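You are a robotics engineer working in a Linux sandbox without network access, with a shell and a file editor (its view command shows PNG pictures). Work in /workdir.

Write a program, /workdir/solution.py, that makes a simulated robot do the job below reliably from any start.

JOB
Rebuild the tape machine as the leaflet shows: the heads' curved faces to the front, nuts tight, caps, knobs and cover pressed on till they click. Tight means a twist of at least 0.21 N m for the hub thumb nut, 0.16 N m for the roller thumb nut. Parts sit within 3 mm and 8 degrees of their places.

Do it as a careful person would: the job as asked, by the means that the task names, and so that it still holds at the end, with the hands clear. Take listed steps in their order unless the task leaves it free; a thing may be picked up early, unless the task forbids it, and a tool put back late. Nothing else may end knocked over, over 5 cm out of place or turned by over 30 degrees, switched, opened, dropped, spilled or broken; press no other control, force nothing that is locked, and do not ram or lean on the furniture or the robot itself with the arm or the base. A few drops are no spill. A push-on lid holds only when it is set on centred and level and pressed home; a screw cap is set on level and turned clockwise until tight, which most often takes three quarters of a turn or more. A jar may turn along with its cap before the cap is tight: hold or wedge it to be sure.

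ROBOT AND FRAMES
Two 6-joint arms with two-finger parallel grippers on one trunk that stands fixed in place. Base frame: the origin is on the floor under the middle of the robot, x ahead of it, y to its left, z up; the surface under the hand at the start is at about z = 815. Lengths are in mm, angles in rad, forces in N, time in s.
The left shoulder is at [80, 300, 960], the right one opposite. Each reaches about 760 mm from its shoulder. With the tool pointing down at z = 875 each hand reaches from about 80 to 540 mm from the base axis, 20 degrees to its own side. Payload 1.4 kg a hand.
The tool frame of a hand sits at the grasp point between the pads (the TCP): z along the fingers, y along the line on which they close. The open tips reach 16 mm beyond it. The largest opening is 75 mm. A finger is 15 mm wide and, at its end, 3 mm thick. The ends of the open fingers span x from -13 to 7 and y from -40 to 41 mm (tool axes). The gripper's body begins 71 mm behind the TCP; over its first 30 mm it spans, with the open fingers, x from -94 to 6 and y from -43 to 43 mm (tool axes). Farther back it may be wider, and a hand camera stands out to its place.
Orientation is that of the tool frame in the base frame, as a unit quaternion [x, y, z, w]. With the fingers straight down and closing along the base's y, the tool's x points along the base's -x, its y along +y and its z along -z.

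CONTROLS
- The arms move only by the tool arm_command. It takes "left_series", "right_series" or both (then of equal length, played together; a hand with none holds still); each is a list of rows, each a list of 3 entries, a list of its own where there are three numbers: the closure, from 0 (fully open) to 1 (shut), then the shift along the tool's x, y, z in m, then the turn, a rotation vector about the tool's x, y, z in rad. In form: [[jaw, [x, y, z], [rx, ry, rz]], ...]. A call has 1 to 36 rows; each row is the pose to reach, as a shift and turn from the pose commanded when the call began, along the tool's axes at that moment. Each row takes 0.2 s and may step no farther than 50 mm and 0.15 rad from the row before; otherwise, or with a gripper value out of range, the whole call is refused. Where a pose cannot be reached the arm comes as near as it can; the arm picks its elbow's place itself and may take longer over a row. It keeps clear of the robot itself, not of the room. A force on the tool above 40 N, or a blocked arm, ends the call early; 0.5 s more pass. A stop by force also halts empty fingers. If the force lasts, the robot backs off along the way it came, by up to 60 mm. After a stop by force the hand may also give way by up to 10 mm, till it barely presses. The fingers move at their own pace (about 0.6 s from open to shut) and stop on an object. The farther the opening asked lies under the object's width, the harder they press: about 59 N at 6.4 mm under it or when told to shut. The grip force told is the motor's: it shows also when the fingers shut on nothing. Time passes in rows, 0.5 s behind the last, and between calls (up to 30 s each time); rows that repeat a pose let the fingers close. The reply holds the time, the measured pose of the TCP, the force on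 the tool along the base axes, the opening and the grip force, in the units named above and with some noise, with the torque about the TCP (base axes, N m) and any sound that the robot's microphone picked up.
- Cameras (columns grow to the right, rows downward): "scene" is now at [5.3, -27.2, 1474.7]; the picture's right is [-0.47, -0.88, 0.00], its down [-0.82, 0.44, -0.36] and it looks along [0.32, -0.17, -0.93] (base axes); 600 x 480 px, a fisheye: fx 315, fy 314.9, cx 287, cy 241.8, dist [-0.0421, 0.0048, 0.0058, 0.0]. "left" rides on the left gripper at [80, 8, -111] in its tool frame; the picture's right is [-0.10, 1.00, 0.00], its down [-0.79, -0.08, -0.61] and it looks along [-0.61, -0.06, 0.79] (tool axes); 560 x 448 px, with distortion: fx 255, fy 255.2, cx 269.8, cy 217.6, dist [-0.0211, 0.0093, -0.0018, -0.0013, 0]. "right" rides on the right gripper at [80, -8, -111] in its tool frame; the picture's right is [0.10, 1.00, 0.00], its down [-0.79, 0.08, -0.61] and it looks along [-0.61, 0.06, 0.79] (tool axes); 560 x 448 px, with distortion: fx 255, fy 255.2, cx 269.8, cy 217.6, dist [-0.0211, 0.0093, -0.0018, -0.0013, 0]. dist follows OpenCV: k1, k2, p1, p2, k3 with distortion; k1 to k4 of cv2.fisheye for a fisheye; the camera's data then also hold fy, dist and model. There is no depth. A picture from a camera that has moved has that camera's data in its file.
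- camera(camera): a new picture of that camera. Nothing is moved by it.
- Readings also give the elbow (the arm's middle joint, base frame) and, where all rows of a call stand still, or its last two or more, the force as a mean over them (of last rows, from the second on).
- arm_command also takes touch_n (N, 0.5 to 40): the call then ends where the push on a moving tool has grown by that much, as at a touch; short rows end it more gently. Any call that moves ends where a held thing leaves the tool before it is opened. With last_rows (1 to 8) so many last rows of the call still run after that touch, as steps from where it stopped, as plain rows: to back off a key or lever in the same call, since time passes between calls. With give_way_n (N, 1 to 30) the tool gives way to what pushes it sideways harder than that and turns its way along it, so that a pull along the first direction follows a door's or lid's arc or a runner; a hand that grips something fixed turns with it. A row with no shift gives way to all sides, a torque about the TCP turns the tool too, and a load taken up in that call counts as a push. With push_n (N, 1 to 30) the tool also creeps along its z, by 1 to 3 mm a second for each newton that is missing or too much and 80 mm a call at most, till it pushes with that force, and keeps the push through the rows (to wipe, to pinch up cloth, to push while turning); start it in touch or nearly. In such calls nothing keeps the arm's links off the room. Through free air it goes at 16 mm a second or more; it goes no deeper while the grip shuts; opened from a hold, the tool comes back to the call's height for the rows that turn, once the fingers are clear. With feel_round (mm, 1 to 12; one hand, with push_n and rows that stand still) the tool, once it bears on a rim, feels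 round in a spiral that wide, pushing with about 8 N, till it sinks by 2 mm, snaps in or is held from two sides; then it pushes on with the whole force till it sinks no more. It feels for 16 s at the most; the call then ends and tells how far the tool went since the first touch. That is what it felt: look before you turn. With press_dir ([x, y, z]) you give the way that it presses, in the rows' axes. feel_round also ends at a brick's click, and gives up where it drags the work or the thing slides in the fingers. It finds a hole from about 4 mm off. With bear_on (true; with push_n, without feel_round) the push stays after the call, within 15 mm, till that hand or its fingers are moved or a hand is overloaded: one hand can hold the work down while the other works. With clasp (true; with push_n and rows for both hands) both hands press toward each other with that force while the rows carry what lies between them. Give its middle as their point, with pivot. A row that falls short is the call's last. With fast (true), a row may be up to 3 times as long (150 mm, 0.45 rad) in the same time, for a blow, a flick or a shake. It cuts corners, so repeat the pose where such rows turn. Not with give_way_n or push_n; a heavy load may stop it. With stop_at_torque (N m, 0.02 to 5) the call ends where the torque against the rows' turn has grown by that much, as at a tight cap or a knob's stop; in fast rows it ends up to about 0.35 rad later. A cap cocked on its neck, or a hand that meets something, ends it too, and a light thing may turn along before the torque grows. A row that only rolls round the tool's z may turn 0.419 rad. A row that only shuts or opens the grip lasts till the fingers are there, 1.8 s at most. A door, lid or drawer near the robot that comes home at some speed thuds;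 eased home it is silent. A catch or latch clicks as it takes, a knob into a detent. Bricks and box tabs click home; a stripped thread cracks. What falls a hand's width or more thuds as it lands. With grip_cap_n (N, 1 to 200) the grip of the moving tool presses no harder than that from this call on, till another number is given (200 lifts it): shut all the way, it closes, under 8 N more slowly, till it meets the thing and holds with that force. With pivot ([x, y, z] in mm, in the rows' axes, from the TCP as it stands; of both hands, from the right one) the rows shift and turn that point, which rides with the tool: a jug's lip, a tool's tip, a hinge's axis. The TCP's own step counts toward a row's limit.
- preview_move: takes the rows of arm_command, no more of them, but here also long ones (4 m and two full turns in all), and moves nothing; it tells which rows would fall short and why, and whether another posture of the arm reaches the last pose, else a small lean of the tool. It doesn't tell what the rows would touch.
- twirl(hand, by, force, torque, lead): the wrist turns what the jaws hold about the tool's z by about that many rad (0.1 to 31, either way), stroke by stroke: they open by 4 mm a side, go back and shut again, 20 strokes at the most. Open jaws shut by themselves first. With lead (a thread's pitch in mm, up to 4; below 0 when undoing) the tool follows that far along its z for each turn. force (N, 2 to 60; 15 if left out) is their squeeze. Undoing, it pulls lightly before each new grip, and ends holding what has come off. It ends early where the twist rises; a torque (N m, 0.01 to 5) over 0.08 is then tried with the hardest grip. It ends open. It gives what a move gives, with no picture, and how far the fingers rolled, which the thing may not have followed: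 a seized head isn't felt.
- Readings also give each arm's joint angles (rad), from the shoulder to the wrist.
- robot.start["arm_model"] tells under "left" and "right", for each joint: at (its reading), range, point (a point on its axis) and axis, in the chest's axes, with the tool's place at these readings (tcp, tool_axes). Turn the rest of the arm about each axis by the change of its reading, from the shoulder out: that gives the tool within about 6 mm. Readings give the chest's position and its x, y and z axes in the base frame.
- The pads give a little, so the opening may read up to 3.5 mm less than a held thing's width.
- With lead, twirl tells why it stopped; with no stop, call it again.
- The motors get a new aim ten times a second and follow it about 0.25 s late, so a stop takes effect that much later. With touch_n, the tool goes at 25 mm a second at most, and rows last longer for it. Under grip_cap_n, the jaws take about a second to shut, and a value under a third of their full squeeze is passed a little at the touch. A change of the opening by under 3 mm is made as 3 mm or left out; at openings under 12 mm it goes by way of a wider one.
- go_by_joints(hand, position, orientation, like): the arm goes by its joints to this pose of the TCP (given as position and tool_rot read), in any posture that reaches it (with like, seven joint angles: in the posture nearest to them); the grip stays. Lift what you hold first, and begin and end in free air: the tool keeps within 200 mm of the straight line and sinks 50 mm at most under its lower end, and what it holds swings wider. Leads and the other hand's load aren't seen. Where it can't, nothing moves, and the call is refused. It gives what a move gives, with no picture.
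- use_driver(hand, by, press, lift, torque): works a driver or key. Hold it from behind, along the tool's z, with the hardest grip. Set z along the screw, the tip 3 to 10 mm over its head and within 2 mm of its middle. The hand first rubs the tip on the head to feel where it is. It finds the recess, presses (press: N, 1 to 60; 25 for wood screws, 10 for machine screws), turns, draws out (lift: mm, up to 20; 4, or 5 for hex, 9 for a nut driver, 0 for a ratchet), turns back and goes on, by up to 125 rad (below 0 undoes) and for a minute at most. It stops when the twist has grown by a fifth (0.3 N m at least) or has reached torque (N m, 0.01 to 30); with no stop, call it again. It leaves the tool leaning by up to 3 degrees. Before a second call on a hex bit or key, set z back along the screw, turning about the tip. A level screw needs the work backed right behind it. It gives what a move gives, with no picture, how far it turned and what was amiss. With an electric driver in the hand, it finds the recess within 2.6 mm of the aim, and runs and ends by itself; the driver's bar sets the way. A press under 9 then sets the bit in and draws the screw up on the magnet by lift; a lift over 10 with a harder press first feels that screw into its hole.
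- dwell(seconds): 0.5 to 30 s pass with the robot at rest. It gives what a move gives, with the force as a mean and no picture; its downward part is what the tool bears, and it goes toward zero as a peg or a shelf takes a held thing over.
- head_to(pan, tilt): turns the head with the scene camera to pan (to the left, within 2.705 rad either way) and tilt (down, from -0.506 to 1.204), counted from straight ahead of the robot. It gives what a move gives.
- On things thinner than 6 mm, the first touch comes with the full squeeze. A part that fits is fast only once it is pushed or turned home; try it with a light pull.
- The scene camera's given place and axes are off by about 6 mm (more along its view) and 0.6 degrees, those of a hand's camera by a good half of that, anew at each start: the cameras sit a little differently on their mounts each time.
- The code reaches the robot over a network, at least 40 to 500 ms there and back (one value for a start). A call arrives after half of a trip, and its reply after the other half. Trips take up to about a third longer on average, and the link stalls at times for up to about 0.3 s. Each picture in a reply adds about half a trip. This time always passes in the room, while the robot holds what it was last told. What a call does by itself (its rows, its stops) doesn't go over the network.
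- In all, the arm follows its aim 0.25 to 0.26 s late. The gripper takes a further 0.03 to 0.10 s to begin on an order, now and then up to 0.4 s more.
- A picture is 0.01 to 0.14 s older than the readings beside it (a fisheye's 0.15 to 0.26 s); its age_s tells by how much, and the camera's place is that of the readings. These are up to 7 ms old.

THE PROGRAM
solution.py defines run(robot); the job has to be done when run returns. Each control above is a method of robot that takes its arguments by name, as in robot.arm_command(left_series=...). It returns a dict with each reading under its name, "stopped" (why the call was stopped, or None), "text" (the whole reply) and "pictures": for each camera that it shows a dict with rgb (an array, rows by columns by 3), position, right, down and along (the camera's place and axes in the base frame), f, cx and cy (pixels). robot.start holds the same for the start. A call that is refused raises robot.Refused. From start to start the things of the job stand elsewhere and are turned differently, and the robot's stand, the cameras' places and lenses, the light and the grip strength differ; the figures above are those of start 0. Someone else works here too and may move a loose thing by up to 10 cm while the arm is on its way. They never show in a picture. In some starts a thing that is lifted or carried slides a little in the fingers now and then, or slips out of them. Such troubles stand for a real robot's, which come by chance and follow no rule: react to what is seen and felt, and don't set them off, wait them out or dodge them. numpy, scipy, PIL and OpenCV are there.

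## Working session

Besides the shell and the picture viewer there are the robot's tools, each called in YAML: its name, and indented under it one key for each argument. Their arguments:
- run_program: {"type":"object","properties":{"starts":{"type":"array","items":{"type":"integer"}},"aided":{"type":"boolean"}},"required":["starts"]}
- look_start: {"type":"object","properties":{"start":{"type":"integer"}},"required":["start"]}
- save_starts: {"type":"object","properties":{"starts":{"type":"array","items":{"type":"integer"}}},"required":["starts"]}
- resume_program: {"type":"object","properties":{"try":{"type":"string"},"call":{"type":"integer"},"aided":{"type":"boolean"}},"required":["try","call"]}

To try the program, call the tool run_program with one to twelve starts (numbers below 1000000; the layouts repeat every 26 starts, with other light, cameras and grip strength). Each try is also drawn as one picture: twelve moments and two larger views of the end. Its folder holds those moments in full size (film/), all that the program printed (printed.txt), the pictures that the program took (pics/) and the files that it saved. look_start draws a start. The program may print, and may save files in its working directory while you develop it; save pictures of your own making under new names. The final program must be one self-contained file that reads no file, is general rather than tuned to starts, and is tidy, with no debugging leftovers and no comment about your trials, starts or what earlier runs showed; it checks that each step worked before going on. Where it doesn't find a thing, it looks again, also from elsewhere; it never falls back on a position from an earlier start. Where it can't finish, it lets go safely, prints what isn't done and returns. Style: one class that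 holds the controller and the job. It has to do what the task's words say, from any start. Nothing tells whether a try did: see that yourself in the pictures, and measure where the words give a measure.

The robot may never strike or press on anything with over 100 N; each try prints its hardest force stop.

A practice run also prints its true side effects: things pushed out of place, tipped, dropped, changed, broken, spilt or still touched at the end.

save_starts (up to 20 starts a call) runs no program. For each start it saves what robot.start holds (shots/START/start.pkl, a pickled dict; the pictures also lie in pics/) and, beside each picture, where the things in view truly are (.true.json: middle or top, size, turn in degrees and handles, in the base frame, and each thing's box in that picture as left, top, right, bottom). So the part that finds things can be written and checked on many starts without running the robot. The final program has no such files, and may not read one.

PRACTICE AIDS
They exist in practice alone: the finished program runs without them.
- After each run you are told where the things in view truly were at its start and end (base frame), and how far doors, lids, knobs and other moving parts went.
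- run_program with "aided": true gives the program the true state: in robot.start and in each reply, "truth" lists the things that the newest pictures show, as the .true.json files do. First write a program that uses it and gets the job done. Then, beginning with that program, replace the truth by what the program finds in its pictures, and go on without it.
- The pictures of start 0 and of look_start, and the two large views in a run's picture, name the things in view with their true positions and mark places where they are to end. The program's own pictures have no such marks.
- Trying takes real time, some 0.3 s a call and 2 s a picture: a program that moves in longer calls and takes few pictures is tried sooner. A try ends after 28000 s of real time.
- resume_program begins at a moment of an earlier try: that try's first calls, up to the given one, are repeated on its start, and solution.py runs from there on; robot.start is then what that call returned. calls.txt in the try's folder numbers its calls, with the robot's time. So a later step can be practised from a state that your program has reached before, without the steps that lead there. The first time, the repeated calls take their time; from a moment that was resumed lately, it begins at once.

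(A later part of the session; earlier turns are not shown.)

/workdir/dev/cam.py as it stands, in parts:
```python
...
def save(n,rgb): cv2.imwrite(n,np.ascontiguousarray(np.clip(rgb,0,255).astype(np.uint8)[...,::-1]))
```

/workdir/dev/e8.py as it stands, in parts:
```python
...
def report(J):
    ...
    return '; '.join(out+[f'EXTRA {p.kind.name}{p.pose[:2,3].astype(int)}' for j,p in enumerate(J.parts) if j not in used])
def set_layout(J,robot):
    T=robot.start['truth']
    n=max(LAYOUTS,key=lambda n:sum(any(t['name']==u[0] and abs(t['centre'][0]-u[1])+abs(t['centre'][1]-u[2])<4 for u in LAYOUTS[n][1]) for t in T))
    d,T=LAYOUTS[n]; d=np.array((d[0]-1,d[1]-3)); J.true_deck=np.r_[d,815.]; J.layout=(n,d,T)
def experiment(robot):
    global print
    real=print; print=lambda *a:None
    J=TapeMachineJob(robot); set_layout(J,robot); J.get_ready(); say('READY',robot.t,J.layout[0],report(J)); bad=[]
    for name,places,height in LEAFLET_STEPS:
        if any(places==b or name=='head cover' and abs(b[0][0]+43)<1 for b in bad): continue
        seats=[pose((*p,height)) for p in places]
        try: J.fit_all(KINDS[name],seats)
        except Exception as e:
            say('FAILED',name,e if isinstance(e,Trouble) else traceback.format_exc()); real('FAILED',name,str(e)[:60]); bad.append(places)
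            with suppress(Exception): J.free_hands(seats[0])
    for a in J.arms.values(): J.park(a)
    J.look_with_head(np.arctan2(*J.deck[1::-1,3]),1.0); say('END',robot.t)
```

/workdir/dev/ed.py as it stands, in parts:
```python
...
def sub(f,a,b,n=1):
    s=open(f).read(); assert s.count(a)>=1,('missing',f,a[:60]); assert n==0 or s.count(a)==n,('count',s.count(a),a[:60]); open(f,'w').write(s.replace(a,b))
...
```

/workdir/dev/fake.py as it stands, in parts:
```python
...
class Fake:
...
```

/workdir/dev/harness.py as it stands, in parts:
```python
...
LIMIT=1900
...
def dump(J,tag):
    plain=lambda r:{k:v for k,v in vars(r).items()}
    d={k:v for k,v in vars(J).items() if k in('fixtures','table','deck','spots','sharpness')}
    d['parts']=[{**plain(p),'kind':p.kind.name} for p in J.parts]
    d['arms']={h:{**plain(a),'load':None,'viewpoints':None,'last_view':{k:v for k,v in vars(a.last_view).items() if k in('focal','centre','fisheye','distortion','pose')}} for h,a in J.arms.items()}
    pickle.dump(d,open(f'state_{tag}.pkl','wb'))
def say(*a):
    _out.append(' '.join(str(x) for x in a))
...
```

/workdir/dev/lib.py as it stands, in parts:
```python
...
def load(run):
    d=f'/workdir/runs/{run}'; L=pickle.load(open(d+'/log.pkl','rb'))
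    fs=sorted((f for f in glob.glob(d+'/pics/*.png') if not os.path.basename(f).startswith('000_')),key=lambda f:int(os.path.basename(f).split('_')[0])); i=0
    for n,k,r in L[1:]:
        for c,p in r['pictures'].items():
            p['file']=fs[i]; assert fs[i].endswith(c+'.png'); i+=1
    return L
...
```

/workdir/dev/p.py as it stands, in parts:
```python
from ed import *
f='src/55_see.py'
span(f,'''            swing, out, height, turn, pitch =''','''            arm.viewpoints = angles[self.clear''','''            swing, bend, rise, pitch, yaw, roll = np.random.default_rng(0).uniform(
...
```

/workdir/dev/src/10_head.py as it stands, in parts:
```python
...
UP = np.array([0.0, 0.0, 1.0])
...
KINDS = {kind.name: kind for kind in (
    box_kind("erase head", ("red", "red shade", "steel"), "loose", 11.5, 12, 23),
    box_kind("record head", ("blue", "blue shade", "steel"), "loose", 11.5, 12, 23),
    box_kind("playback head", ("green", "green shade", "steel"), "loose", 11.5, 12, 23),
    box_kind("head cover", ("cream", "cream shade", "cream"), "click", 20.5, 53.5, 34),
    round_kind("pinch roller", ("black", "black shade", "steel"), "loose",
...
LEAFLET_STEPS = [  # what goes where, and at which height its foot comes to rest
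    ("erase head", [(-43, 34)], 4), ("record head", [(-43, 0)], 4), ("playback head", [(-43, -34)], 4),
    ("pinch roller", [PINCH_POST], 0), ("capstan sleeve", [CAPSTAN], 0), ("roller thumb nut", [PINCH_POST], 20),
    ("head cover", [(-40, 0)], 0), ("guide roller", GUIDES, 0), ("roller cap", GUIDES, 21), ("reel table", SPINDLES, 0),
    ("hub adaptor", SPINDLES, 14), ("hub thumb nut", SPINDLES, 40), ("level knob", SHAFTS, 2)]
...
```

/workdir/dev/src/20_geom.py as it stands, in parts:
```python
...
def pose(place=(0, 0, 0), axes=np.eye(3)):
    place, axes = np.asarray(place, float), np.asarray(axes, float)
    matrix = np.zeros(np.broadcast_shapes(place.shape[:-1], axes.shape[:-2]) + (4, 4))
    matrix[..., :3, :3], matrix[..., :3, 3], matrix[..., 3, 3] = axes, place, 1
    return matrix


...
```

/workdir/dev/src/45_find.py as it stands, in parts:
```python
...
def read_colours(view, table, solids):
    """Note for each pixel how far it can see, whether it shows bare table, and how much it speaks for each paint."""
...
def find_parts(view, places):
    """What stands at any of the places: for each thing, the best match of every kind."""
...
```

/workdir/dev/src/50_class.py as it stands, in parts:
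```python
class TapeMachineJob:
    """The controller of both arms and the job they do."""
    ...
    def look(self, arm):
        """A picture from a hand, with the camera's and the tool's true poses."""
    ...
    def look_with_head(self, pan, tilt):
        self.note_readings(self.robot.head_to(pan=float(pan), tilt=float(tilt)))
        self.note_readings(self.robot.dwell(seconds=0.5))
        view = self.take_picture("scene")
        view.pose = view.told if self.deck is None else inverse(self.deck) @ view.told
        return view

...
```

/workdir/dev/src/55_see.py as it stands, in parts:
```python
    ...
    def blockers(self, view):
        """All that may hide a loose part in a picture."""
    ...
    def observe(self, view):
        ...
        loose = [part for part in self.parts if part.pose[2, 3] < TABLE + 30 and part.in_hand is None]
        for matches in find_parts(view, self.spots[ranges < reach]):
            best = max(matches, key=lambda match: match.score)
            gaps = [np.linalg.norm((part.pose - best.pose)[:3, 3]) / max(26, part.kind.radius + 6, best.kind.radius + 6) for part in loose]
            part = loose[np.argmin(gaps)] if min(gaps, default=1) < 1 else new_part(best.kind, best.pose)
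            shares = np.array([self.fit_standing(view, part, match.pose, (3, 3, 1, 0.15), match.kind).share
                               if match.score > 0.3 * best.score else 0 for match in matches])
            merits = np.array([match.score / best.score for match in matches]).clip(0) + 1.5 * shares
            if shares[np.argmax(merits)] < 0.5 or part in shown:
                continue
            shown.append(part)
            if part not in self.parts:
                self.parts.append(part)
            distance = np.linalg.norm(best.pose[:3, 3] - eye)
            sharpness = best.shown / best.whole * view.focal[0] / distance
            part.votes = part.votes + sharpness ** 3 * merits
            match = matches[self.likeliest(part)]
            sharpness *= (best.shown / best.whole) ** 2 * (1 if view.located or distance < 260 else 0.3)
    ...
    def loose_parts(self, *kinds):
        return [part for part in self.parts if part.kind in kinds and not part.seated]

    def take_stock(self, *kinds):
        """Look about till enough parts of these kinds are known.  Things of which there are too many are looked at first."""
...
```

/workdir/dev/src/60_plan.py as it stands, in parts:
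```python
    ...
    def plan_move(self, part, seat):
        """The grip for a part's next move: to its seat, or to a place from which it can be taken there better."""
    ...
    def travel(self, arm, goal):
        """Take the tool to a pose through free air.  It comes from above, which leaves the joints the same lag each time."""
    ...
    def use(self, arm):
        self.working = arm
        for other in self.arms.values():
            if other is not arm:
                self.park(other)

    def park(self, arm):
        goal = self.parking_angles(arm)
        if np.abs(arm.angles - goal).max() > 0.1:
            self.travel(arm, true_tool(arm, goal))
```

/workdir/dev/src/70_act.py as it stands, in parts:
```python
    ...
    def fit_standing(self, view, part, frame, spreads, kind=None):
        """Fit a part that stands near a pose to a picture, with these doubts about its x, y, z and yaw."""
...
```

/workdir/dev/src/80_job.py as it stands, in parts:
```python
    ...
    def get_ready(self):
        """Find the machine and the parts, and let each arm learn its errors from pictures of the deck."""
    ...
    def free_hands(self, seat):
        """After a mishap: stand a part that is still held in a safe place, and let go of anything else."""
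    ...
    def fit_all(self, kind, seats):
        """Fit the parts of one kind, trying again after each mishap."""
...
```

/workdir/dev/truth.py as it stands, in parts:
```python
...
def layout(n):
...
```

```bash
cd /workdir/dev; cat fake.py; cat lib.py; cat ed.py; cat o.sh; cat build.py
```

```text
"""offline fake robot: kinematics, crude contacts, ray-cast pictures.  python3 fake.py [-v] [-e events] layout..."""
import sys,time,lib,traceback
from lib import *
exec(open('aid.py').read().split('\n')[0])
START=pickle.load(open('/workdir/shots/12/start.pkl','rb'))
TT=tones(np.array([55.,100,140]))
def paint(n):
    m,r,g=TT+PAINTS[n][:3]; return np.exp([m+r/2-g/3,m+2*g/3,m-r/2-g/3])-8
def cast(o,d,shape,size):
    with np.errstate(all='ignore'):
        lo,hi=(size[0]-o)/d,(size[1]-o)/d; a,b=np.minimum(lo,hi),np.maximum(lo,hi)
        if shape=='cyl':
            A=d[...,0]**2+d[...,1]**2; B=o[0]*d[...,0]+o[1]*d[...,1]; D=B*B-A*(o[0]**2+o[1]**2-size[1][0]**2); q=np.sqrt(D)
            a[...,0]=a[...,1]=(-B-q)/A; b[...,0]=b[...,1]=(-B+q)/A
        t=a.max(-1); return np.where((t<b.min(-1))&(t>0),t,np.inf),a.argmax(-1)
def part_prims(k,F):
    top,side,patch=(paint(k.paints[i]) for i in (0,1,-1)); out=[]
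    if k.box:
        d,w=k.box; head=k.name!='head cover'
        out.append((F,'box',((-5.5 if head else -d,-w,0),(d,w,k.height)),top,side))
        if head:
            for y in (11.3,10,8.3,6,3.5): out.append((F,'box',((head_front(y-.6),-y,0),(-5.5,y,k.height)),patch,patch*.7))
        return out
    P=k.profile
    for (r0,z0,_),(r1,z1,_) in zip(P,P[1:]):
        if z1>z0:
            n=1 if abs(r1-r0)<.6 else 3
            for i in range(n): r=r0+(r1-r0)*(i+.5)/n; out.append((F,'cyl',((-r,-r,z0+(z1-z0)*i/n),(r,r,z0+(z1-z0)*(i+1)/n)),top,side))
    if k.name=='pinch roller': out.append((F,'cyl',((-9.3,-9.3,-.02),(9.3,9.3,20.02)),patch,patch))
    out.append((F,'cyl',((-4.1,-4.1,-.04),(4.1,4.1,k.height+.04 if P[-1,0] else 1)),side*.35,side*.35))
    return out
class Fake:
    Refused=Refused
    def __init__(s,n,seed=0,events=''):
        s.rng=R=np.random.default_rng(seed*100+n); s.t=0; s.log=[]; s.events=events; s.bumps=[]; s.calls=0; s.pics=0; s.keep=None
        d,T=LAYOUTS[n%26]; s.deck=pose((*d,815.)); s.start=START; J=TapeMachineJob(s); s.arms=J.arms; s.parts=[]; s.pan,s.tilt=0,1.2; s.clear=J.clearance
        s.fix=machine_solids()+[block(0,0,2000,2000,TABLE-100,TABLE),block(-d[0],-d[1],163,420,-37,40)]; I=np.eye(4); c=lambda *a:np.array(a,float)
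        s.static=[(I,'box',((-215,-670,-110),(495,670,TABLE)),c(55,100,140),c(40,60,80)),(I,'box',((-124.7,-187.5,TABLE),(124.3,187.5,0)),c(170,168,155),c(30,30,32)),
            (I,'box',((-57,-50,0),(-23.2,50,3.56)),c(170,125,25),c(110,80,15)),(inverse(s.deck),'box',((-163,-420,778),(163,420,855)),c(50,50,52),c(35,35,35))]
        for y in (1,-1):
            s.static+=[(I,'box',((-125,min(y*187.5,y*199.6),TABLE),(125,max(y*187.5,y*199.6),1.44)),c(130,80,55),c(100,55,35)),(pose((59.9,y*29.94,0)),'box',((-17.24,-27.27,0),(17.24,27.27,3.69)),c(25,25,25),c(20,20,20)),
              (pose((59.96,y*29.94,0)),'box',((-15.15,-25.2,0),(15.15,25.2,3.72)),c(235,230,190),c(20,20,20)),(pose((55,y*115,0)),'cyl',((-36.3,-36.3,0),(36.3,36.3,.01)),c(70,70,70),c(70,70,70)),(pose((55,y*115,0)),'cyl',((-35.3,-35.3,0),(35.3,35.3,.02)),c(170,168,155),c(170,168,155))]
        for pl,r,h in POSTS:
            for p in pl: s.static.append((pose((*p,0)),'cyl',((-r,-r,0),(r,r,h)),c(150,150,150),c(110,110,110)))
        for name,x,y,yaw in T:
            F=pose((x-d[0],y-d[1],TABLE),about(2,np.radians(yaw+90)))
            if name in KINDS: s.parts.append(Record(kind=KINDS[name],pose=F,seat=None,home=False,turned=0,held=None))
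            elif name=='leaflet':
                s.static.append((F@pose((-96,0,0),about(1,.42)),'box',((0,-210,0),(3,210,290)),c(230,230,220),c(225,225,215))); s.fix+=leaflet_solids(F@pose((-96,0,0)))
            elif 'spool' in name or 'reel' in name: s.static.append((F,'cyl',((-89,-89,0),(89,89,14)),c(200,50,40),c(120,40,40))); s.fix.append(cylinder(*F[:2,3],89,TABLE,TABLE+14))
        for name,places,z in LEAFLET_STEPS:
            for _ in range(len(places)-sum(p.kind.name==name for p in s.parts)): s.parts.append(Record(kind=KINDS[name],pose=s.free_spot(np.array([0,R.choice([-330,330]),TABLE]),120,30),seat=None,home=False,turned=0,held=None))
        s.seats=[(name,pose((*p,z))) for name,places,z in LEAFLET_STEPS for p in places]
        for a in s.arms.values():
            a.base=inverse(s.deck); a.errors=ARM_ERRORS*R.normal(size=25)*.6; a.cmd=a.reading; a.q=a.angles.copy(); a.fric=R.uniform(.001,.005,6); a.op=75.; a.load=a.nut=None; a.mz=0; a.stick=None
        s.start={**START,**s.reply()}
    def solids(s,*skip): return s.fix+[o for p in s.parts if not p.held and not any(p is k for k in skip) for o in s.psol(p)]
    def psol(s,p):
        if p.pose[2,2]>.99: return part_solids(p.kind,p.pose)
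        h=carried(p.pose,part_hull(p.kind)); (x,y),(a,b),t=cv2.minAreaRect(h[:,:2].astype(np.float32)); return [block(x,y,a/2,b/2,h[:,2].min(),h[:,2].max(),np.radians(t))]
    def free_spot(s,c,r,room,skip=None):
        while True:
            p=c+np.r_[s.rng.uniform(-r,r,2),0]
            if distances(p[None]+5*UP,[o for o in s.solids(skip) if o[7]>TABLE],99)[0]>room and p[0]>-190: return pose(p,about(2,s.rng.uniform(0,6.3)))
            r+=.5
    def reply(s,stopped=None,text=''):
        r=dict(stopped=stopped,text=text,time=s.t,pictures={}); s.log.append(0)
        for h,a in s.arms.items():
            T=arm_frames(a,getattr(a,'qr',a.q))[0]; r.update({h+'_position':T[:3,3].round(1),h+'_tool_rot':Rotation.from_matrix(T[:3,:3]).as_quat(),h+'_gripper_width':a.op,h+'_contact_force':[0,0,0],h+'_moment':[0,0,a.mz]})
        return r
    def floor(s,p,F):
        """height at which a part at this pose is borne"""
        if p.seat is None and F[2,2]>.9:
            for name,S in s.seats:
                miss=np.hypot(*(F-S)[:2,3]); top=S[2,3]+entry_height(S)
                if name==p.kind.name and miss<12 and F[2,3]>top-15:
                    if F[2,3]>=top or miss>1.25 or p.kind.box and abs(wrap(heading_of(F)*(1+(name=='head cover'))))>.15 or getattr(p,'ontop',0): p.ontop=F[2,3]<top; return top
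                    p.seat=S; p.past=False
        if p.seat is not None:
            S=p.seat; top=S[2,3]+entry_height(S)
            if F[2,3]>top: p.seat=None; return top
            if p.kind.fit=='screw': return top-3.7-(top-3.7-S[2,3])*min(p.turned/37.7,1)
            if p.kind.fit=='click' and not p.home: return S[2,3]+1
            if p.kind.name in('pinch roller','reel table','hub adaptor') and not p.past:
                if F[2,3]>=top-12 or np.hypot(*(F-S)[:2,3])>.9 or getattr(p,'ontop',0): p.ontop=F[2,3]<top-12; return top-12
                p.past=True
            return S[2,3]
        return (0 if (np.abs(F[:2,3])<DECK_HALF).all() else TABLE)+F[2,3]-carried(F,part_hull(p.kind))[:,2].min()
    def rest(s,p,random=False):
        F=p.pose; ups=np.vstack([UP,-UP,np.eye(3)[:2],-np.eye(3)[:2]]) if p.kind.box else np.array([UP,-UP,unit(F[2,:3]*(1,1,0)+(1e-3,0,0))])
        u=ups[s.rng.integers(len(ups))] if random else ups[np.argmax(ups@F[2,:3])]; c=F[:3,3]+F[:3,2]*p.kind.height/2
        R=Rotation.align_vectors([UP],[F[:3,:3]@u])[0].as_matrix()@F[:3,:3]; p.pose=pose(c-R[:,2]*p.kind.height/2,R)
        if p.seat is not None:
            p.pose[:2,3]=p.seat[:2,3]; p.past=p.past or s.rng.random()<.7
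        p.ontop=1; p.pose[2,3]=s.floor(p,p.pose)
    def arm_command(s,left_series=None,right_series=None,fast=False,stop_at_torque=None):
        a=s.arms['left' if left_series else 'right']; rows=left_series or right_series; c0=a.cmd; s.t+=.8; s.calls+=1; text=''; last=c0
        assert 0<len(rows)<=36
        for jaw,sh,rv in rows:
            g=c0@from_twist(np.r_[np.array(sh)*1000,rv]); st=to_twist(inverse(last)@g); last=g
            if np.linalg.norm(st[:3])>50*(1+2*fast) or np.linalg.norm(st[3:])>.15*(1+2*fast) or not 0<=jaw<=1: raise Refused(f'step {st}')
        for jaw,sh,rv in rows:
            s.t+=.2; g=c0@from_twist(np.r_[np.array(sh)*1000,rv]); q=arm_angles(a,g); lim=a.limits.copy(); lim[0,2]=.2; qc=np.clip(q,*lim); a.cmd=arm_frames(a,qc)[0]
            if np.abs(a.cmd-g).max()>.5: text+=f'out of reach, approached as far as the arm can: joint {np.abs(q-qc).argmax()} short {np.abs(a.cmd-g).max():.0f}\n'
            elif body_room(a,q[None])[0]<-2 and a.stick is None: s.bumps.append(f'body@{s.t:.0f}')
            before=true_tool(a,getattr(a,'qr',a.q)); a.q=np.clip(a.q,qc-a.fric,qc+a.fric); T=true_tool(a,a.q); p=a.load; want=75*(1-jaw); skip=[p,a.nut]
            if p:
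                F=T@p.held[0]; lift=max(0,s.floor(p,F)-F[2,3]); T=raised(T,lift)
                if lift>12 and p.seat is not None:
                    a.stick=a.stick or (before,p); T=a.stick[0]
                    if lift>55 and p.kind.fit=='click' and not p.home: p.home=True; text+='heard: snap\n'
                else: a.stick=None
                p.pose=T@p.held[0]
                if p.pose[2,3]>p.held[1]+70 and p.seat is None and not p.held[2]:
                    p.held[2]=True; u=s.rng.random()
                    if 's' in s.events and u<.25: p.held[0]=inverse(T)@raised(p.pose,-5); say('   [slip]')
                    elif ('d' in s.events or 'D' in s.events) and u>.85:
                        p.held=a.load=None; p.pose[:2,3]=s.free_spot(p.pose[:3,3]*(1,1,0)+TABLE*UP,40,p.kind.radius+8,p)[:2,3]; s.rest(p,'D' in s.events); a.op=0; a.qr=a.q; a.cmd=arm_frames(a,a.q)[0]; say('   [drop]',p.pose[2,:3],p.pose[:3,3])
                        return s.reply('the held thing left the tool','heard: thud')
            elif a.nut:
                n=a.nut; n.turned-=wrap(heading_of(T)-heading_of(before)); n.turned=min(n.turned,38.2); n.pose[2,3]=s.floor(n,n.pose); a.mz=.06+max(0,n.turned-37.7)*1.5; n.home=n.turned>37.7+n.kind.torque/1.5
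            elif a.op<1:
                tip=carried(T,np.array([(0,0,FINGER_TIP)]))[0]
                for o in s.parts:
                    if o.seat is not None and o.kind.fit=='click' and (a.stick is not None and a.stick[1] is o or a.stick is None and np.hypot(*(tip-o.pose[:3,3])[:2])<12):
                        depth=o.pose[2,3]+o.kind.height-tip[2]; skip.append(o)
                        if depth>0:
                            a.stick=a.stick or (before,o); T=a.stick[0]
                            if depth>45 and not o.home: o.home=True; o.pose[2,3]=o.seat[2,3]; text+='heard: snap\n'
                        else: a.stick=None
            a.qr=angles_for(a,T)
            if want>a.op and (p or a.nut):
                if p:
                    p.held=None; z=p.pose[2,3]; s.rest(p)
                    if z-p.pose[2,3]>15 and p.seat is None: s.bumps.append(f'let fall {p.kind.name}')
                a.load=a.nut=a.stick=None; a.mz=0
            if not(a.load or a.nut):
                for o in s.parts if want<a.op else ():
                    L=inverse(T)@o.pose; H=carried(L,part_hull(o.kind)); c=H.mean(0); w=np.ptp(H[:,1]) if o.kind.box or abs(L[1,2])>.5 else o.kind.grip
                    if not o.held and abs(c[1])<a.op/2+3 and H[:,0].min()<3 and H[:,0].max()>-12 and abs(c[0])<o.kind.radius+4 and -35<H[:,2].min()<FINGER_TIP-2 and want<w and (o.seat is None or not any(k.seat is not None and np.hypot(*(k.seat-o.seat)[:2,3])<3 and k.seat[2,3]>o.seat[2,3] for k in s.parts)):
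                        skip.append(o)
                        if o.kind.box:
                            L=pose(c)@pose(axes=Rotation.align_vectors([[0,1,0]],[L[:3,np.argmax(abs(L[1,:3]))]*np.sign(L[1,np.argmax(abs(L[1,:3]))])])[0].as_matrix())@pose(-c)@L if np.abs(L[1,:3]).max()<.999 else L
                            w=np.ptp(carried(L,part_hull(o.kind))[:,1])
                        want=w-1.5
                        if o.seat is not None and o.kind.fit=='screw': a.nut=o
                        else: L[1,3]-=c[1]; o.held=[L,o.pose[2,3],False]; a.load=o; o.ontop=0
                        s.t+=.4; break
                a.op=want
            if 'm' in s.events and not a.load and s.rng.random()<.02:
                for o in s.parts:
                    if o.pose[2,3]==TABLE and 100<np.linalg.norm((o.pose-T)[:3,3])<200 and not getattr(s,'moved',0)>2 and a.op>10:
                        s.moved=getattr(s,'moved',0)+1; o.pose=s.free_spot(o.pose[:3,3],70,o.kind.radius+25,o); say('   [moved]',o.kind.name,o.pose[:2,3]); break
            load=a.load and a.load.seat is None and not a.load.ontop and carried(a.load.held[0],part_hull(a.load.kind))
            gap=s.clear(a,a.qr[None],a.op,s.solids(*skip),load if isinstance(load,np.ndarray) else None)[0]
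            if gap<-1.5 and a.stick is None and gap<body_room(a,a.qr[None])[0]-1.5: s.bumps.append(f'{gap:.0f}@{s.t:.0f}'); say('   [bump]',round(gap,1),T[:3,3].round(),a.op)
            if stop_at_torque and a.mz>stop_at_torque+.06: a.cmd=arm_frames(a,a.qr)[0]; return s.reply('torque',text)
        return s.reply(None,text)
    def head_to(s,pan,tilt): s.pan,s.tilt=pan,tilt; s.t+=1.7; return s.reply()
    def dwell(s,seconds): s.t+=seconds+1; return s.reply()
    def camera(s,camera):
        P=dict(START['pictures'][camera]); s.t+=.4; s.pics+=1
        if camera=='scene':
            R=about(2,s.pan)@about(1,s.tilt)@np.array([[0,0,1],[-1,0,0],[0,-1,0.]]); told=pose(about(2,s.pan)@(30,-22,1480),R); true=inverse(s.deck)@told@from_twist((3,-2,4,.006,-.005,.003))
        else:
            a=s.arms[camera]; q=getattr(a,'qr',a.q); told=arm_frames(a,q)[0]@a.mount; T=true_tool(a,q); true=T@true_mount(a,a.errors[16:22])
        v=Record(image=np.zeros(P['rgb'].shape,np.float32),pose=true,focal=np.array([P['f'],P['fy']]),centre=np.array([P['cx'],P['cy']]),fisheye=P['model']=='fisheye',distortion=np.array(P['dist']))
        H,W=v.image.shape[:2]
        if not hasattr(s,'rays'+camera):
            big=Record(**{**vars(v),'image':np.zeros((2*H,2*W)),'focal':2*v.focal,'centre':2*v.centre+.5,'pose':np.eye(4)}); setattr(s,'rays'+camera,lines_of_sight(big).astype(np.float32))
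        rays=getattr(s,'rays'+camera); Z=np.full((H,W),np.inf,np.float32); im=v.image; im[:]=(150,125,90)
        for F,shape,size,top,side in s.static+[x for p in s.parts for x in part_prims(p.kind,p.pose)]:
            size=np.array(size,np.float32); C=carried(F,np.array([(x,y,z) for x in np.linspace(*size[:,0],3) for y in np.linspace(*size[:,1],3) for z in size[:,2]])); z=(C-true[:3,3])@true[:3,2]
            if z.max()<0: continue
            px=project(v,C); x0,y0,x1,y1=(0,0,W,H) if z.min()<40 or np.ptp(size,axis=0).max()>200 else np.r_[px.min(0)-4,px.max(0)+5].astype(int).clip(0,(W,H,W,H))
            if x1<=x0 or y1<=y0: continue
            L=(inverse(F)@true).astype(np.float32); t,face=cast(L[:3,3],rays[y0:y1,x0:x1]@L[:3,:3].T,shape,size); m=t<Z[y0:y1,x0:x1]
            Z[y0:y1,x0:x1][m]=t[m]; lit=(face[m]==2) if abs(F[2,2])>.7 else (face[m]!=2); im[y0:y1,x0:x1][m]=np.where(lit[:,None],top,side)
        if camera!='scene':
            m=outlines(v,[carried(T,b+np.outer(np.sign(b[:,1]),(0,.2,0))) for b in gripper_bodies(a.op)])>0; im[m&(Z>(125 if a.load else 60))]=(32,32,34)
        im=(cv2.GaussianBlur(im,(0,0),.7)+s.rng.normal(0,1.5,im.shape)).clip(0,255).astype(np.uint8); s.keep=im
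        P.update(rgb=im,position=told[:3,3],right=told[:3,0],down=told[:3,1],along=told[:3,2]); r=s.reply(); r['pictures']={camera:P}; return r
    def verdict(s):
        bad=[p.kind.name for p in s.parts if p.seat is None or abs(p.pose[2,3]-p.seat[2,3])>1 or p.kind.fit!='loose' and not p.home]
        return f"sim {s.t:.0f}s calls {s.calls} pics {s.pics} bad {bad if len(bad)<4 else len(bad)} bumps {len(s.bumps)} {s.bumps[:5]}"
def _rec(m):
    def f(J,*a,**k): v=m(J,*a,**k); v.call=len(J.robot.log); return v
    return f
TapeMachineJob.look=_rec(TapeMachineJob.look); TapeMachineJob.check=lambda J,p:''
if __name__=='__main__':
    A=sys.argv[1:]; ev=A[A.index('-e')+1] if '-e' in A else ''
    for n in [int(x) for x in A if x.isdigit()]:
        out=open(f'fk/{n}.txt','w',buffering=1); say=lib.say=lambda *a:print(*a,file=out); lib.print=lambda *a:print('PRINT',*a,file=out)
        t0=time.time(); F=Fake(n,n//26,ev)
        try:
            J=TapeMachineJob(F)
            if '-k' in A:
                k0,k1=map(int,A[A.index('-k')+1].split(':')); J.get_ready(); J.take_stock(*KINDS.values())
                for name,places,z in LEAFLET_STEPS[:k0]:
                    for pl,p,q in zip(places,[p for p in F.parts if p.kind.name==name],J.loose_parts(KINDS[name])): p.seat=q.seat=pose((*pl,z)); p.pose=p.seat.copy(); q.pose=p.seat.copy(); p.home=q.seated=p.past=True
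                for name,places,z in LEAFLET_STEPS[k0:k1]: J.fit_all(KINDS[name],[pose((*p,z)) for p in places])
            else: J.run()
        except Exception: say(traceback.format_exc()); print(traceback.format_exc()[-500:])
        if F.keep is not None: save(f'fk/{n}.png',F.keep)
        txt=open(f'fk/{n}.txt').read(); print(n,f'{time.time()-t0:.0f}s',F.verdict(),'troubles',txt.count('TROUBLE'),'changed',txt.count('changed'),'search',txt.count('search'),[l[6:120] for l in txt.split('\n') if 'Stopped' in l],flush=True)
"""offline: the program's code, plus replay of logged runs"""
import build,pickle,glob,json,os
def say(*a): pass
exec(compile(build.source(),'src','exec'))
np.set_printoptions(precision=2,suppress=True,linewidth=200)
def save(n,rgb): cv2.imwrite(n,np.ascontiguousarray(np.clip(rgb,0,255).astype(np.uint8)[...,::-1]))
def load(run):
    d=f'/workdir/runs/{run}'; L=pickle.load(open(d+'/log.pkl','rb'))
    fs=sorted((f for f in glob.glob(d+'/pics/*.png') if not os.path.basename(f).startswith('000_')),key=lambda f:int(os.path.basename(f).split('_')[0])); i=0
    for n,k,r in L[1:]:
        for c,p in r['pictures'].items():
            p['file']=fs[i]; assert fs[i].endswith(c+'.png'); i+=1
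    return L
def rgb(p): return cv2.imread(p['file'])[...,::-1]
class Refused(Exception): pass
class Replay:
    Refused=Refused
    def __init__(s,run): s.L=load(run); s.start=s.L[0][2]; s.i=0; s.t=0; s.log=[]
    def __getattr__(s,n):
        def f(**k):
            s.i+=1
            if s.i>=len(s.L): raise EOFError
            m,kk,r=s.L[s.i]
            if m!=n: raise EOFError(f'diverged at {s.i}: {m} vs {n}')
            s.t=r.get('time',s.t); s.last=r
            return {**r,'pictures':{c:{**p,'rgb':rgb(p)} for c,p in r['pictures'].items()}}
        return f
def grid(ims,cols):
    H=max(i.shape[0] for i in ims);W=max(i.shape[1] for i in ims)
    M=np.zeros((-(-len(ims)//cols)*H,cols*W,3),np.uint8)
    for k,i in enumerate(ims): M[k//cols*H:k//cols*H+i.shape[0],k%cols*W:k%cols*W+i.shape[1]]=np.clip(i,0,255)
    return M
def cached(n):
    C=pickle.load(open(f'/workdir/dev/cache/{n}.pkl','rb'))
    C['views']=[Record(**{**w,'image':w['image'].astype(np.float32),'hidden':w['hidden'].astype(np.uint8)}) for w in C['views']]
    C['arms']={h:Record(**a) for h,a in C['arms'].items()}
    return Record(**C)
def crop(v,p,half_mm,size=200,rot=None):
    """crop round a 3D point"""
    c=project(v,np.array([p],float))[0]; dist=np.linalg.norm(v.pose[:3,3]-p); s=half_mm/dist*v.focal[0]/(size/2)
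    if rot is None: rot=not v.fisheye
    g=(np.arange(size)-size/2+.5)*s*(-1 if rot else 1)
    m=np.stack(np.broadcast_arrays(c[0]+g[None],c[1]+g[:,None]),-1).astype(np.float32)
    im=cv2.remap(v.image,m[...,0],m[...,1],cv2.INTER_CUBIC)
    return im,(lambda q:(project(v,q)-c)/s*(-1 if rot else 1)+size/2-.5)
def run_views(run):
    L=load(run); V={}
    for i,w in pickle.load(open(f'/workdir/runs/{run}/views.pkl','rb')).items():
        v=Record(**w); p,=L[i][2]['pictures'].values(); v.image=rgb(p).astype(np.float32); v.truth=L[i][2].get('truth'); v.arm=None
        v.hidden=outlines(v,[carried(v.tool,b) for b in gripper_bodies(v.opening)],3) if v.hand else np.zeros(v.image.shape[:2],np.uint8); V[i]=v
    return V
def overlay(v,kind,F,half=None,size=200,label='',more=()):
    im,f=crop(v,F[:3,3]+kind.height/2*UP,half or kind.radius*1.3+8,size); im=np.ascontiguousarray(np.clip(im,0,255).astype(np.uint8))
    for G,col in ((F,(255,0,255)),*((G,(0,255,0)) for G in more)):
        for p in f(carried(G,part_edges(kind,(inverse(G)@v.pose)[:3,3])[:,:3])): cv2.circle(im,(int(round(p[0])),int(round(p[1]))),0,col,1)
    cv2.putText(im,str(label),(2,11),0,.38,(255,255,0),1); return im
def state(run,tag='ready'):
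    d=pickle.load(open(f'/workdir/runs/{run}/state_{tag}.pkl','rb')); J=TapeMachineJob.__new__(TapeMachineJob); vars(J).update(d)
    J.parts=[Record(**{**p,'kind':KINDS[p['kind']]}) for p in J.parts]
    J.arms={h:Record(**{**a,'last_view':Record(**a['last_view'],image=np.zeros((448,560,3)),hidden=np.zeros((448,560),np.uint8))}) for h,a in J.arms.items()}; J.working=J.arms['left']; return J
"""tiny edit helpers: from ed import *"""
def sub(f,a,b,n=1):
    s=open(f).read(); assert s.count(a)>=1,('missing',f,a[:60]); assert n==0 or s.count(a)==n,('count',s.count(a),a[:60]); open(f,'w').write(s.replace(a,b))
def span(f,a,z,b):
    s=open(f).read(); i=s.index(a); j=s.index(z,i+1) if z else len(s); open(f,'w').write(s[:i]+b+s[j:])
#!/bin/bash
# o.sh RUN [grep -v pattern]
grep -v "${2:-settle}" /workdir/runs/$1/out.txt | tr -s ' ' | sed 's/np.float64//g; s/array//g; s/\[ /[/g; s/ \]/]/g' | cut -c1-${3:-230}
import sys,glob,os
d=os.path.dirname(os.path.abspath(__file__))
def source(): return ''.join(open(f).read() for f in sorted(glob.glob(d+'/src/*.py')))
if __name__=='__main__':
    s=source()
    if len(sys.argv)==1: s=''.join(l for l in s.splitlines(True) if '#DBG' not in l)
    if len(sys.argv)>1: s+=open(d+'/harness.py').read()+''.join(open(f).read() for f in sys.argv[1:])
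    compile(s,'solution.py','exec'); open(d+'/../solution.py','w').write(s)
```

```bash
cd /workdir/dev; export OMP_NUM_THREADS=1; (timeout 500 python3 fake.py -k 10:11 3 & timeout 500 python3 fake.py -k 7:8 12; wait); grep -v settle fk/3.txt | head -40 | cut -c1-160
```

```text
12 69s sim 170s calls 44 pics 27 bad 10 bumps 0 [] troubles 0 changed 0 search 1 []
Traceback (most recent call last):
  File "/workdir/dev/fake.py", line 201, in <module>
    for name,places,z in LEAFLET_STEPS[k0:k1]: J.fit_all(KINDS[name],[pose((*p,z)) for p in places])
                                               ~~~~~~~~~^^^^^^^^^^^^^^^^^^^^^^^^^^^^^^^^^^^^^^^^^^^^
  File "src", line 1966, in fit_all
lib.Trouble: a hub adaptor could not be fitted

3 373s sim 848s calls 97 pics 164 bad 5 bumps 2 ['-2@112', '-2@112'] troubles 0 changed 39 search 37 []
== hub adaptor 48.80000000000012 28 [ -71. -259.] True ('right', np.float64(0.2), np.float64(1.0), 'pitch', np.float64(0.5), '')
  changed hub adaptor [ -71. -259.]
== hub adaptor 51.80000000000014 30 [135. 238.] True ('left', np.float64(3.8), np.float64(4.6), 'pitch', np.float64(-0.5), '')
  changed hub adaptor [135. 238.]
  search ['hub adaptor'] 0 7776
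== hub adaptor 76.4000000000003 43 [135. 238.] True ('left', np.float64(3.8), np.float64(4.5), 'pitch', np.float64(-0.5), '')
  changed hub adaptor [135. 238.]
== hub adaptor 81.40000000000036 45 [ -73. -259.] True ('right', np.float64(0.2), np.float64(0.9), 'pitch', np.float64(0.5), '')
  measure 48 True [0.6 0.5 0.2] [ 0.7  0.1 -0.4 -0.  -0. ] 196 210
  measure 51 False [1.9 1.6 1.4] [ 2.1  0.5 -1.4 -0.  -0. ] 193 206
  down [ 0.47 -0.79 -3.22]
  grip 36.5 38.0 [2.22 0.19 1.31]
  held 54 True [ 0.9 -0.1 -0.3] [ 0.4 -1.3  0.  -0.4] 170 206
  peck [-2.32  5.54] [-2.56  5.23 37.71] 38.0 0
  peck [0.25 0.25] [ 0.48  0.29 23.66] 37.7 0
  IN hub adaptor 2 sight [ 0.77  0.37 -0.53] across [-0.39  0.92] middle [0.35 0.17] landed [ 0.48  0.29 23.66] top -0.29
  home [0.7  0.61 0.71] [0 0 0]
  home [1.01 0.81 0.12] [0 0 0]
   [bump] -1.8 [  46. -118.   37.] 45.5
   [bump] -1.8 [  46. -118.   44.] 45.5
  height 60 True -0.4 felt 0.1 [ 0.  -0.1] -0.0 179 199 
  search ['hub adaptor'] 0 4366
== hub adaptor 128.80000000000072 70 [135. 238.] True ('left', np.float64(3.8), np.float64(4.6), 'pitch', np.float64(-0.5), '')
  changed hub adaptor [135. 238.]
  search ['hub adaptor'] 0 4366
== hub adaptor 149.2000000000003 82 [135. 238.] True ('left', np.float64(3.8), np.float64(4.6), 'pitch', np.float64(-0.5), '')
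  changed hub adaptor [135. 238.]
  search ['hub adaptor'] 0 4365
== hub adaptor 169.59999999999988 94 [135. 238.] True ('left', np.float64(3.8), np.float64(4.6), 'pitch', np.float64(-0.5), '')
  changed hub adaptor [135. 238.]
  search ['hub adaptor'] 0 4365
== hub adaptor 189.99999999999946 106 [135. 238.] True ('left', np.float64(3.8), np.float64(4.6), 'pitch', np.float64(-0.5), '')
  changed hub adaptor [135. 238.]
  search ['hub adaptor'] 0 4365
== hub adaptor 210.39999999999904 118 [135. 238.] True ('left', np.float64(3.8), np.float64(4.6), 'pitch', np.float64(-0.5), '')
  changed hub adaptor [135. 238.]
  search ['hub adaptor'] 0 4365
== hub adaptor 230.79999999999862 130 [135. 238.] True ('left', np.float64(3.8), np.float64(4.6), 'pitch', np.float64(-0.5), '')
  changed hub adaptor [135. 238.]
  search ['hub adaptor'] 0 4365
```

```bash
cd /workdir/dev; export OMP_NUM_THREADS=1; cat > t50.py <<'EOF'
import fake,lib
from fake import *
lib.say=fake.say=lambda *a:None
F=Fake(3,0,''); J=TapeMachineJob(F); J.get_ready()
k=KINDS['hub adaptor']; part=[p for p in J.loose_parts(k) if p.pose[1,3]>200][0]
plan=J.plan_move(part,pose((55,115,14))); pick=plan.pick; arm=pick.arm; J.use(arm); arm.jaw=pick.opening
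J.travel(arm,pose(pick.out+5*UP)@part.pose@pick.hold); v=J.look(arm); save('m.png',v.image)
print(v.located,v.doubt,read_colours(v,J.table,J.blockers(v)))
eye=v.pose[:3,3]; ranges=np.linalg.norm(J.spots-eye,axis=1)
for ms in find_parts(v,J.spots[ranges<v.focal[0]*2.2]):
    b=max(ms,key=lambda m:m.score); print(b.kind.name,b.pose[:2,3],b.score)
    for m in ms:
        if m.score>.3*b.score:
            f=J.fit_standing(v,part,m.pose,(3,3,1,.15),m.kind); print('   ',m.kind.name,m.score,f.share,f.seen)
print([ (p.kind.name,p.pose[:2,3]) for p in F.parts if p.kind is k])
EOF
timeout 300 python3 t50.py
```

```text
False [0.14 0.22 0.81] True
hub adaptor [137. 237.] 7109.2612278597435
    roller thumb nut 2249.608084118486 0.28125 64
    hub adaptor 7109.2612278597435 0.43478260869565216 184
playback head [-102.07  227.42] 2033.021308644201
    playback head 2033.021308644201 0.5666666666666667 30
    capstan sleeve 858.2208512024099 0.5238095238095238 21
    roller thumb nut 642.2526597455417 0.6956521739130435 23
[('hub adaptor', array([137., 238.])), ('hub adaptor', array([ -70., -261.]))]
```

View /workdir/dev/m.png

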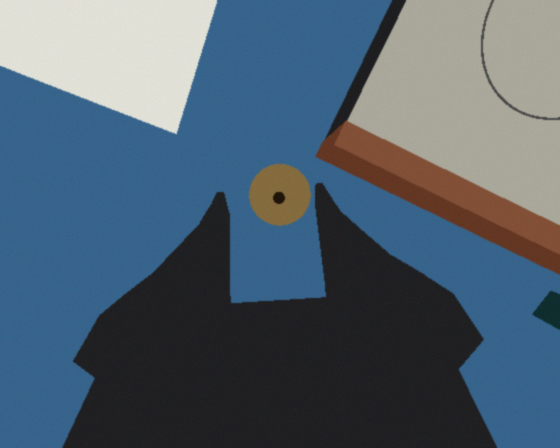

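```bash
cd /workdir/dev; cat t48.py; echo ----; cat t49.py
```

```text
from t37 import *
import lib
rows=[]
for n in map(int,sys.argv[2:]):
    J,C=setup(n); T=[t for t in C.truth if t['name'] in KINDS]; J.parts=[]
    for i,v in enumerate(C.views):
        if not v.fisheye: a=J.arms[v.camera]; a.angles=v.angles; v.arm=a
        else:
            v.arm=None
            for a in J.arms.values(): a.angles=J.parking_angles(a)
        if not read_colours(v,J.table,J.blockers(v)): continue
        eye=v.pose[:3,3]; ranges=np.linalg.norm(J.spots-eye,axis=1)
        for M in find_parts(v,J.spots[ranges<v.focal[0]*(4 if v.fisheye else 2.2)]):
            b=max(M,key=lambda m:m.score); d,t=min(((np.linalg.norm(b.pose[:2,3]-t['centre'][:2]),t) for t in T),key=lambda x:x[0])
            K={}
            for m in M:
                if m.score>.3*b.score:
                    f=J.fit_standing(v,new_part(m.kind,m.pose),m.pose,(3,3,1,.15)); K[m.kind.name]=(m.score,m.shown,m.whole,f.share,f.hits,f.seen)
            rows.append(dict(n=n,i=i,fish=v.fisheye,true=t['name'] if d<25 else None,d=d,pos=b.pose[:3,3],ppm=v.focal[0]/np.linalg.norm(b.pose[:3,3]-eye),best=b.kind.name,K=K,located=v.located))
    print(n,len(rows),flush=True); pickle.dump(rows,open(f'det{sys.argv[1]}.pkl','wb'))
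----
import pickle,numpy as np,collections
R=pickle.load(open('det0.pkl','rb'))+pickle.load(open('det1.pkl','rb'))
print(len(R))
for fish in (True,False):
  for lo,hi in ((0,.35),(.35,.5),(.5,.7),(.7,1),(1,9)):
    S=[r for r in R if r['fish']==fish and lo<=r['ppm']<hi]
    if not S: continue
    T=[r for r in S if r['true']]; F=[r for r in S if not r['true']]
    sh=lambda rs:np.percentile([r['K'][r['best']][3] for r in rs],[2,10,50,90]).round(2) if rs else None
    sc=lambda rs:np.percentile([r['K'][r['best']][0]/r['K'][r['best']][1] for r in rs],[2,10,50,90]).round(2) if rs else None
    acc=lambda key:sum(max(r['K'],key=lambda k:key(r['K'][k],r['K'][r['best']]))!=r['true'] for r in T)
    print('fish' if fish else 'hand',lo,len(T),len(F),'share T',sh(T),'F',sh(F),'score T',sc(T),'F',sc(F),'wrong: col',acc(lambda k,b:k[0]),'edge',[acc(lambda k,b:k[0]/b[0]+w*k[3]) for w in (.25,.5,1,2)])
print(collections.Counter((r['best'],) for r in R if not r['true']).most_common())
print(collections.Counter((r['true'],r['best']) for r in R if r['true'] and r['true']!=r['best']).most_common(12))
print(collections.Counter((r['n'],int(r['pos'][0]//30*30),int(r['pos'][1]//60*60)) for r in R if not r['true']).most_common(40))
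```

```bash
cd /workdir/dev; export OMP_NUM_THREADS=1; python3 t49.py | head -9 | cut -c1-220; python3 - <<'EOF'
import pickle,numpy as np,collections
R=pickle.load(open('det0.pkl','rb'))+pickle.load(open('det1.pkl','rb'))
T=[r for r in R if r['true'] and r['true'] in r['K']]
print('true low share:')
for r in T:
    k=r['K'][r['true']]
    if k[3]<.55 and r['ppm']>.6: print(r['n'],r['i'],r['true'],round(r['ppm'],2),'col',round(k[0]/k[1],1),'shown',round(k[1]/k[2],2),'share',round(k[3],2),k[5])
print('false: col, share')
print(sorted([(round(r['K'][r['best']][0]/r['K'][r['best']][1],1),round(r['K'][r['best']][3],2),round(r['ppm'],1)) for r in R if not r['true']])[::-1][:25].__repr__().replace('np.float64',''))
EOF
```

```text
3309
fish 0 1054 13 share T [0.69 0.77 0.91 1.  ] F [0.38 0.43 0.85 1.  ] score T [2.44 3.41 4.6  6.35] F [0.87 1.43 4.35 5.25] wrong: col 38 edge [28, 22, 13, 8]
fish 0.35 564 1 share T [0.66 0.75 0.91 1.  ] F [0.56 0.56 0.56 0.56] score T [2.28 3.43 4.8  6.94] F [3.47 3.47 3.47 3.47] wrong: col 6 edge [6, 6, 6, 5]
hand 0.35 256 4 share T [0.61 0.78 0.91 1.  ] F [0.2  0.2  0.26 0.47] score T [2.68 3.37 4.59 6.38] F [1.97 2.1  3.04 3.77] wrong: col 2 edge [2, 3, 2, 2]
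hand 0.5 1056 27 share T [0.62 0.78 0.91 1.  ] F [0.15 0.19 0.49 0.79] score T [2.54 3.92 5.25 6.85] F [0.72 1.12 3.79 5.09] wrong: col 14 edge [10, 10, 11, 11]
hand 0.7 321 13 share T [0.59 0.77 0.91 1.  ] F [0.11 0.15 0.36 0.49] score T [2.56 3.76 5.3  7.13] F [0.64 0.74 1.08 2.76] wrong: col 7 edge [6, 3, 3, 3]
[(('head cover',), 34), (('hub thumb nut',), 8), (('level knob',), 4), (('erase head',), 3), (('reel table',), 3), (('guide roller',), 2), (('pinch roller',), 2), (('hub adaptor',), 1), (('roller cap',), 1)]
[(('pinch roller', 'hub thumb nut'), 34), (('hub thumb nut', 'pinch roller'), 6), (('capstan sleeve', 'roller thumb nut'), 5), (('hub thumb nut', 'reel table'), 4), (('capstan sleeve', 'level knob'), 3), (('roller thumb 
[((0, -180, -300), 3), ((16, -150, -300), 2), ((1, -150, -360), 2), ((9, -120, -420), 2), ((9, -150, -360), 2), ((19, -150, -360), 2), ((19, 30, -240), 2), ((19, -90, -240), 2), ((19, -30, -240), 2), ((2, -150, -360), 1)
true low share:
12 13 roller thumb nut 0.78 col 4.0 shown 0.24 share 0.0 0
16 17 record head 0.62 col 3.0 shown 0.54 share 0.49 51
20 4 hub adaptor 0.71 col 3.7 shown 0.83 share 0.45 121
20 9 hub thumb nut 0.67 col 5.0 shown 0.52 share 0.5 34
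20 11 hub adaptor 0.62 col 3.9 shown 0.28 share 0.32 73
20 12 hub adaptor 0.71 col 5.7 shown 0.48 share 0.38 95
3 13 hub adaptor 0.62 col 1.7 shown 0.67 share 0.09 136
false: col, share
[((6.8), 1.0, (0.3)), ((6.8), 0.83, (0.7)), ((5.4), 0.97, (0.7)), ((5.4), 0.85, (0.3)), ((5.1), 0.51, (0.5)), ((5.1), 0.35, (0.6)), ((4.9), 0.77, (0.5)), ((4.8), 0.84, (0.3)), ((4.6), 0.86, (0.3)), ((4.6), 0.53, (0.6)), ((4.4), 1.0, (0.3)), ((4.4), 1.0, (0.3)), ((4.4), 0.96, (0.6)), ((4.4), 0.89, (0.3)), ((4.4), 0.62, (0.6)), ((4.4), 0.43, (0.7)), ((4.3), 0.69, (0.7)), ((4.3), 0.49, (0.7)), ((4.2), 0.55, (0.7)), ((4.2), 0.12, (0.7)), ((3.8), 0.71, (0.6)), ((3.8), 0.31, (0.6)), ((3.8), 0.22, (0.4)), ((3.7), 0.35, (0.5)), ((3.6), 0.54, (0.4))]
```

```bash
cd /workdir/dev; python3 - <<'EOF'
import glob,re,collections
D=collections.defaultdict(list)
for f in glob.glob('/workdir/runs/023*/out.txt'):
    k=None
    for l in open(f):
        if l.startswith('=='): k=' '.join(l.split()[1:3]) if l.split()[3][0].isdigit() else ' '.join(l.split()[1:4])
        if l.startswith('  height'):
            m=re.search(r'\] (\d+) (\d+)',l)
            if m: D[k].append(round(int(m[1])/max(1,int(m[2])),2))
for k,v in D.items(): print(k,len(v),sorted(v)[:8])
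EOF
```

```text
erase head 12 [0.75, 0.79, 0.81, 0.83, 0.84, 0.85, 0.87, 0.88]
record head 13 [0.73, 0.79, 0.79, 0.8, 0.82, 0.82, 0.84, 0.86]
playback head 12 [0.83, 0.84, 0.84, 0.85, 0.88, 0.88, 0.89, 0.89]
pinch roller 12 [0.78, 0.87, 0.87, 0.88, 0.9, 0.91, 0.92, 0.93]
capstan sleeve 12 [0.8, 0.84, 0.87, 0.88, 0.9, 0.9, 0.91, 0.92]
roller thumb nut 22 [0.81, 0.86, 0.86, 0.86, 0.86, 0.89, 0.91, 0.92]
head cover 24 [0.78, 0.81, 0.83, 0.84, 0.84, 0.84, 0.85, 0.86]
guide roller 24 [0.48, 0.66, 0.71, 0.72, 0.72, 0.75, 0.75, 0.76]
roller cap 46 [0.2, 0.23, 0.23, 0.81, 0.84, 0.84, 0.86, 0.86]
reel table 30 [0.16, 0.17, 0.17, 0.19, 0.2, 0.2, 0.25, 0.25]
level knob 43 [0.02, 0.04, 0.3, 0.83, 0.87, 0.91, 0.92, 0.94]
hub adaptor 14 [0.69, 0.71, 0.72, 0.74, 0.74, 0.74, 0.81, 0.81]
hub thumb nut 22 [0.81, 0.92, 0.93, 0.93, 0.94, 0.94, 0.96, 0.96]
```

```bash
cd /workdir/dev; export OMP_NUM_THREADS=1; python3 - <<'EOF'
from ed import *
sub('src/55_see.py','''            if shares[np.argmax(merits)] < 0.5 or part in shown:
''','''            known = part in self.parts and part.kind is matches[np.argmax(merits)].kind
            if shares[np.argmax(merits)] < (0.3 if known else 0.5) or part in shown:
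''')
s=open('e8.py').read()
head=s[:s.index('def experiment')].replace("""def set_layout(J,robot):
    T=robot.start['truth']
    n=max(""","""def set_layout(J,robot):
    T=robot.start['truth']
    n=max(""")
open('ec.py','w').write(head)
open('e8.py','w').write('''def experiment(robot):
    global print,LIMIT
    real=print; print=lambda *a:None; LIMIT=2400
    J=TapeMachineJob(robot); set_layout(J,robot); J.get_ready(); J.take_stock(*KINDS.values()); dump(J,'ready'); say('READY',robot.t,J.layout[0],report(J)); bad=[]
    for name,places,height in LEAFLET_STEPS:
        if any(places==b or name=='head cover' and abs(b[0][0]+43)<1 for b in bad): continue
        seats=[pose((*p,height)) for p in places]
        try: J.fit_all(KINDS[name],seats)
        except Exception as e:
            say('FAILED',name,e if isinstance(e,Trouble) else traceback.format_exc()); real('FAILED',name,str(e)[:60]); bad.append(places)
            with suppress(Exception): J.free_hands(seats[0])
    for a in J.arms.values(): J.park(a)
    J.look_with_head(np.arctan2(*J.deck[1::-1,3]),1.0); say('END',robot.t)
''')
open('e9.py','w').write('''def experiment(robot):
    J=TapeMachineJob(robot); set_layout(J,robot); J.get_ready(); say('READY',robot.t,J.layout[0],report(J))
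    try: J.take_stock(*KINDS.values())
    except Trouble as t: say('TROUBLE',t)
    say('STOCK',robot.t,report(J)); dump(J,'ready')
''')
EOF
python3 build.py aid.py ec.py e9.py && echo built; df -h /workdir | tail -1
```

```text
built
/dev/vda        252G  2.3G   79G   3% /
```

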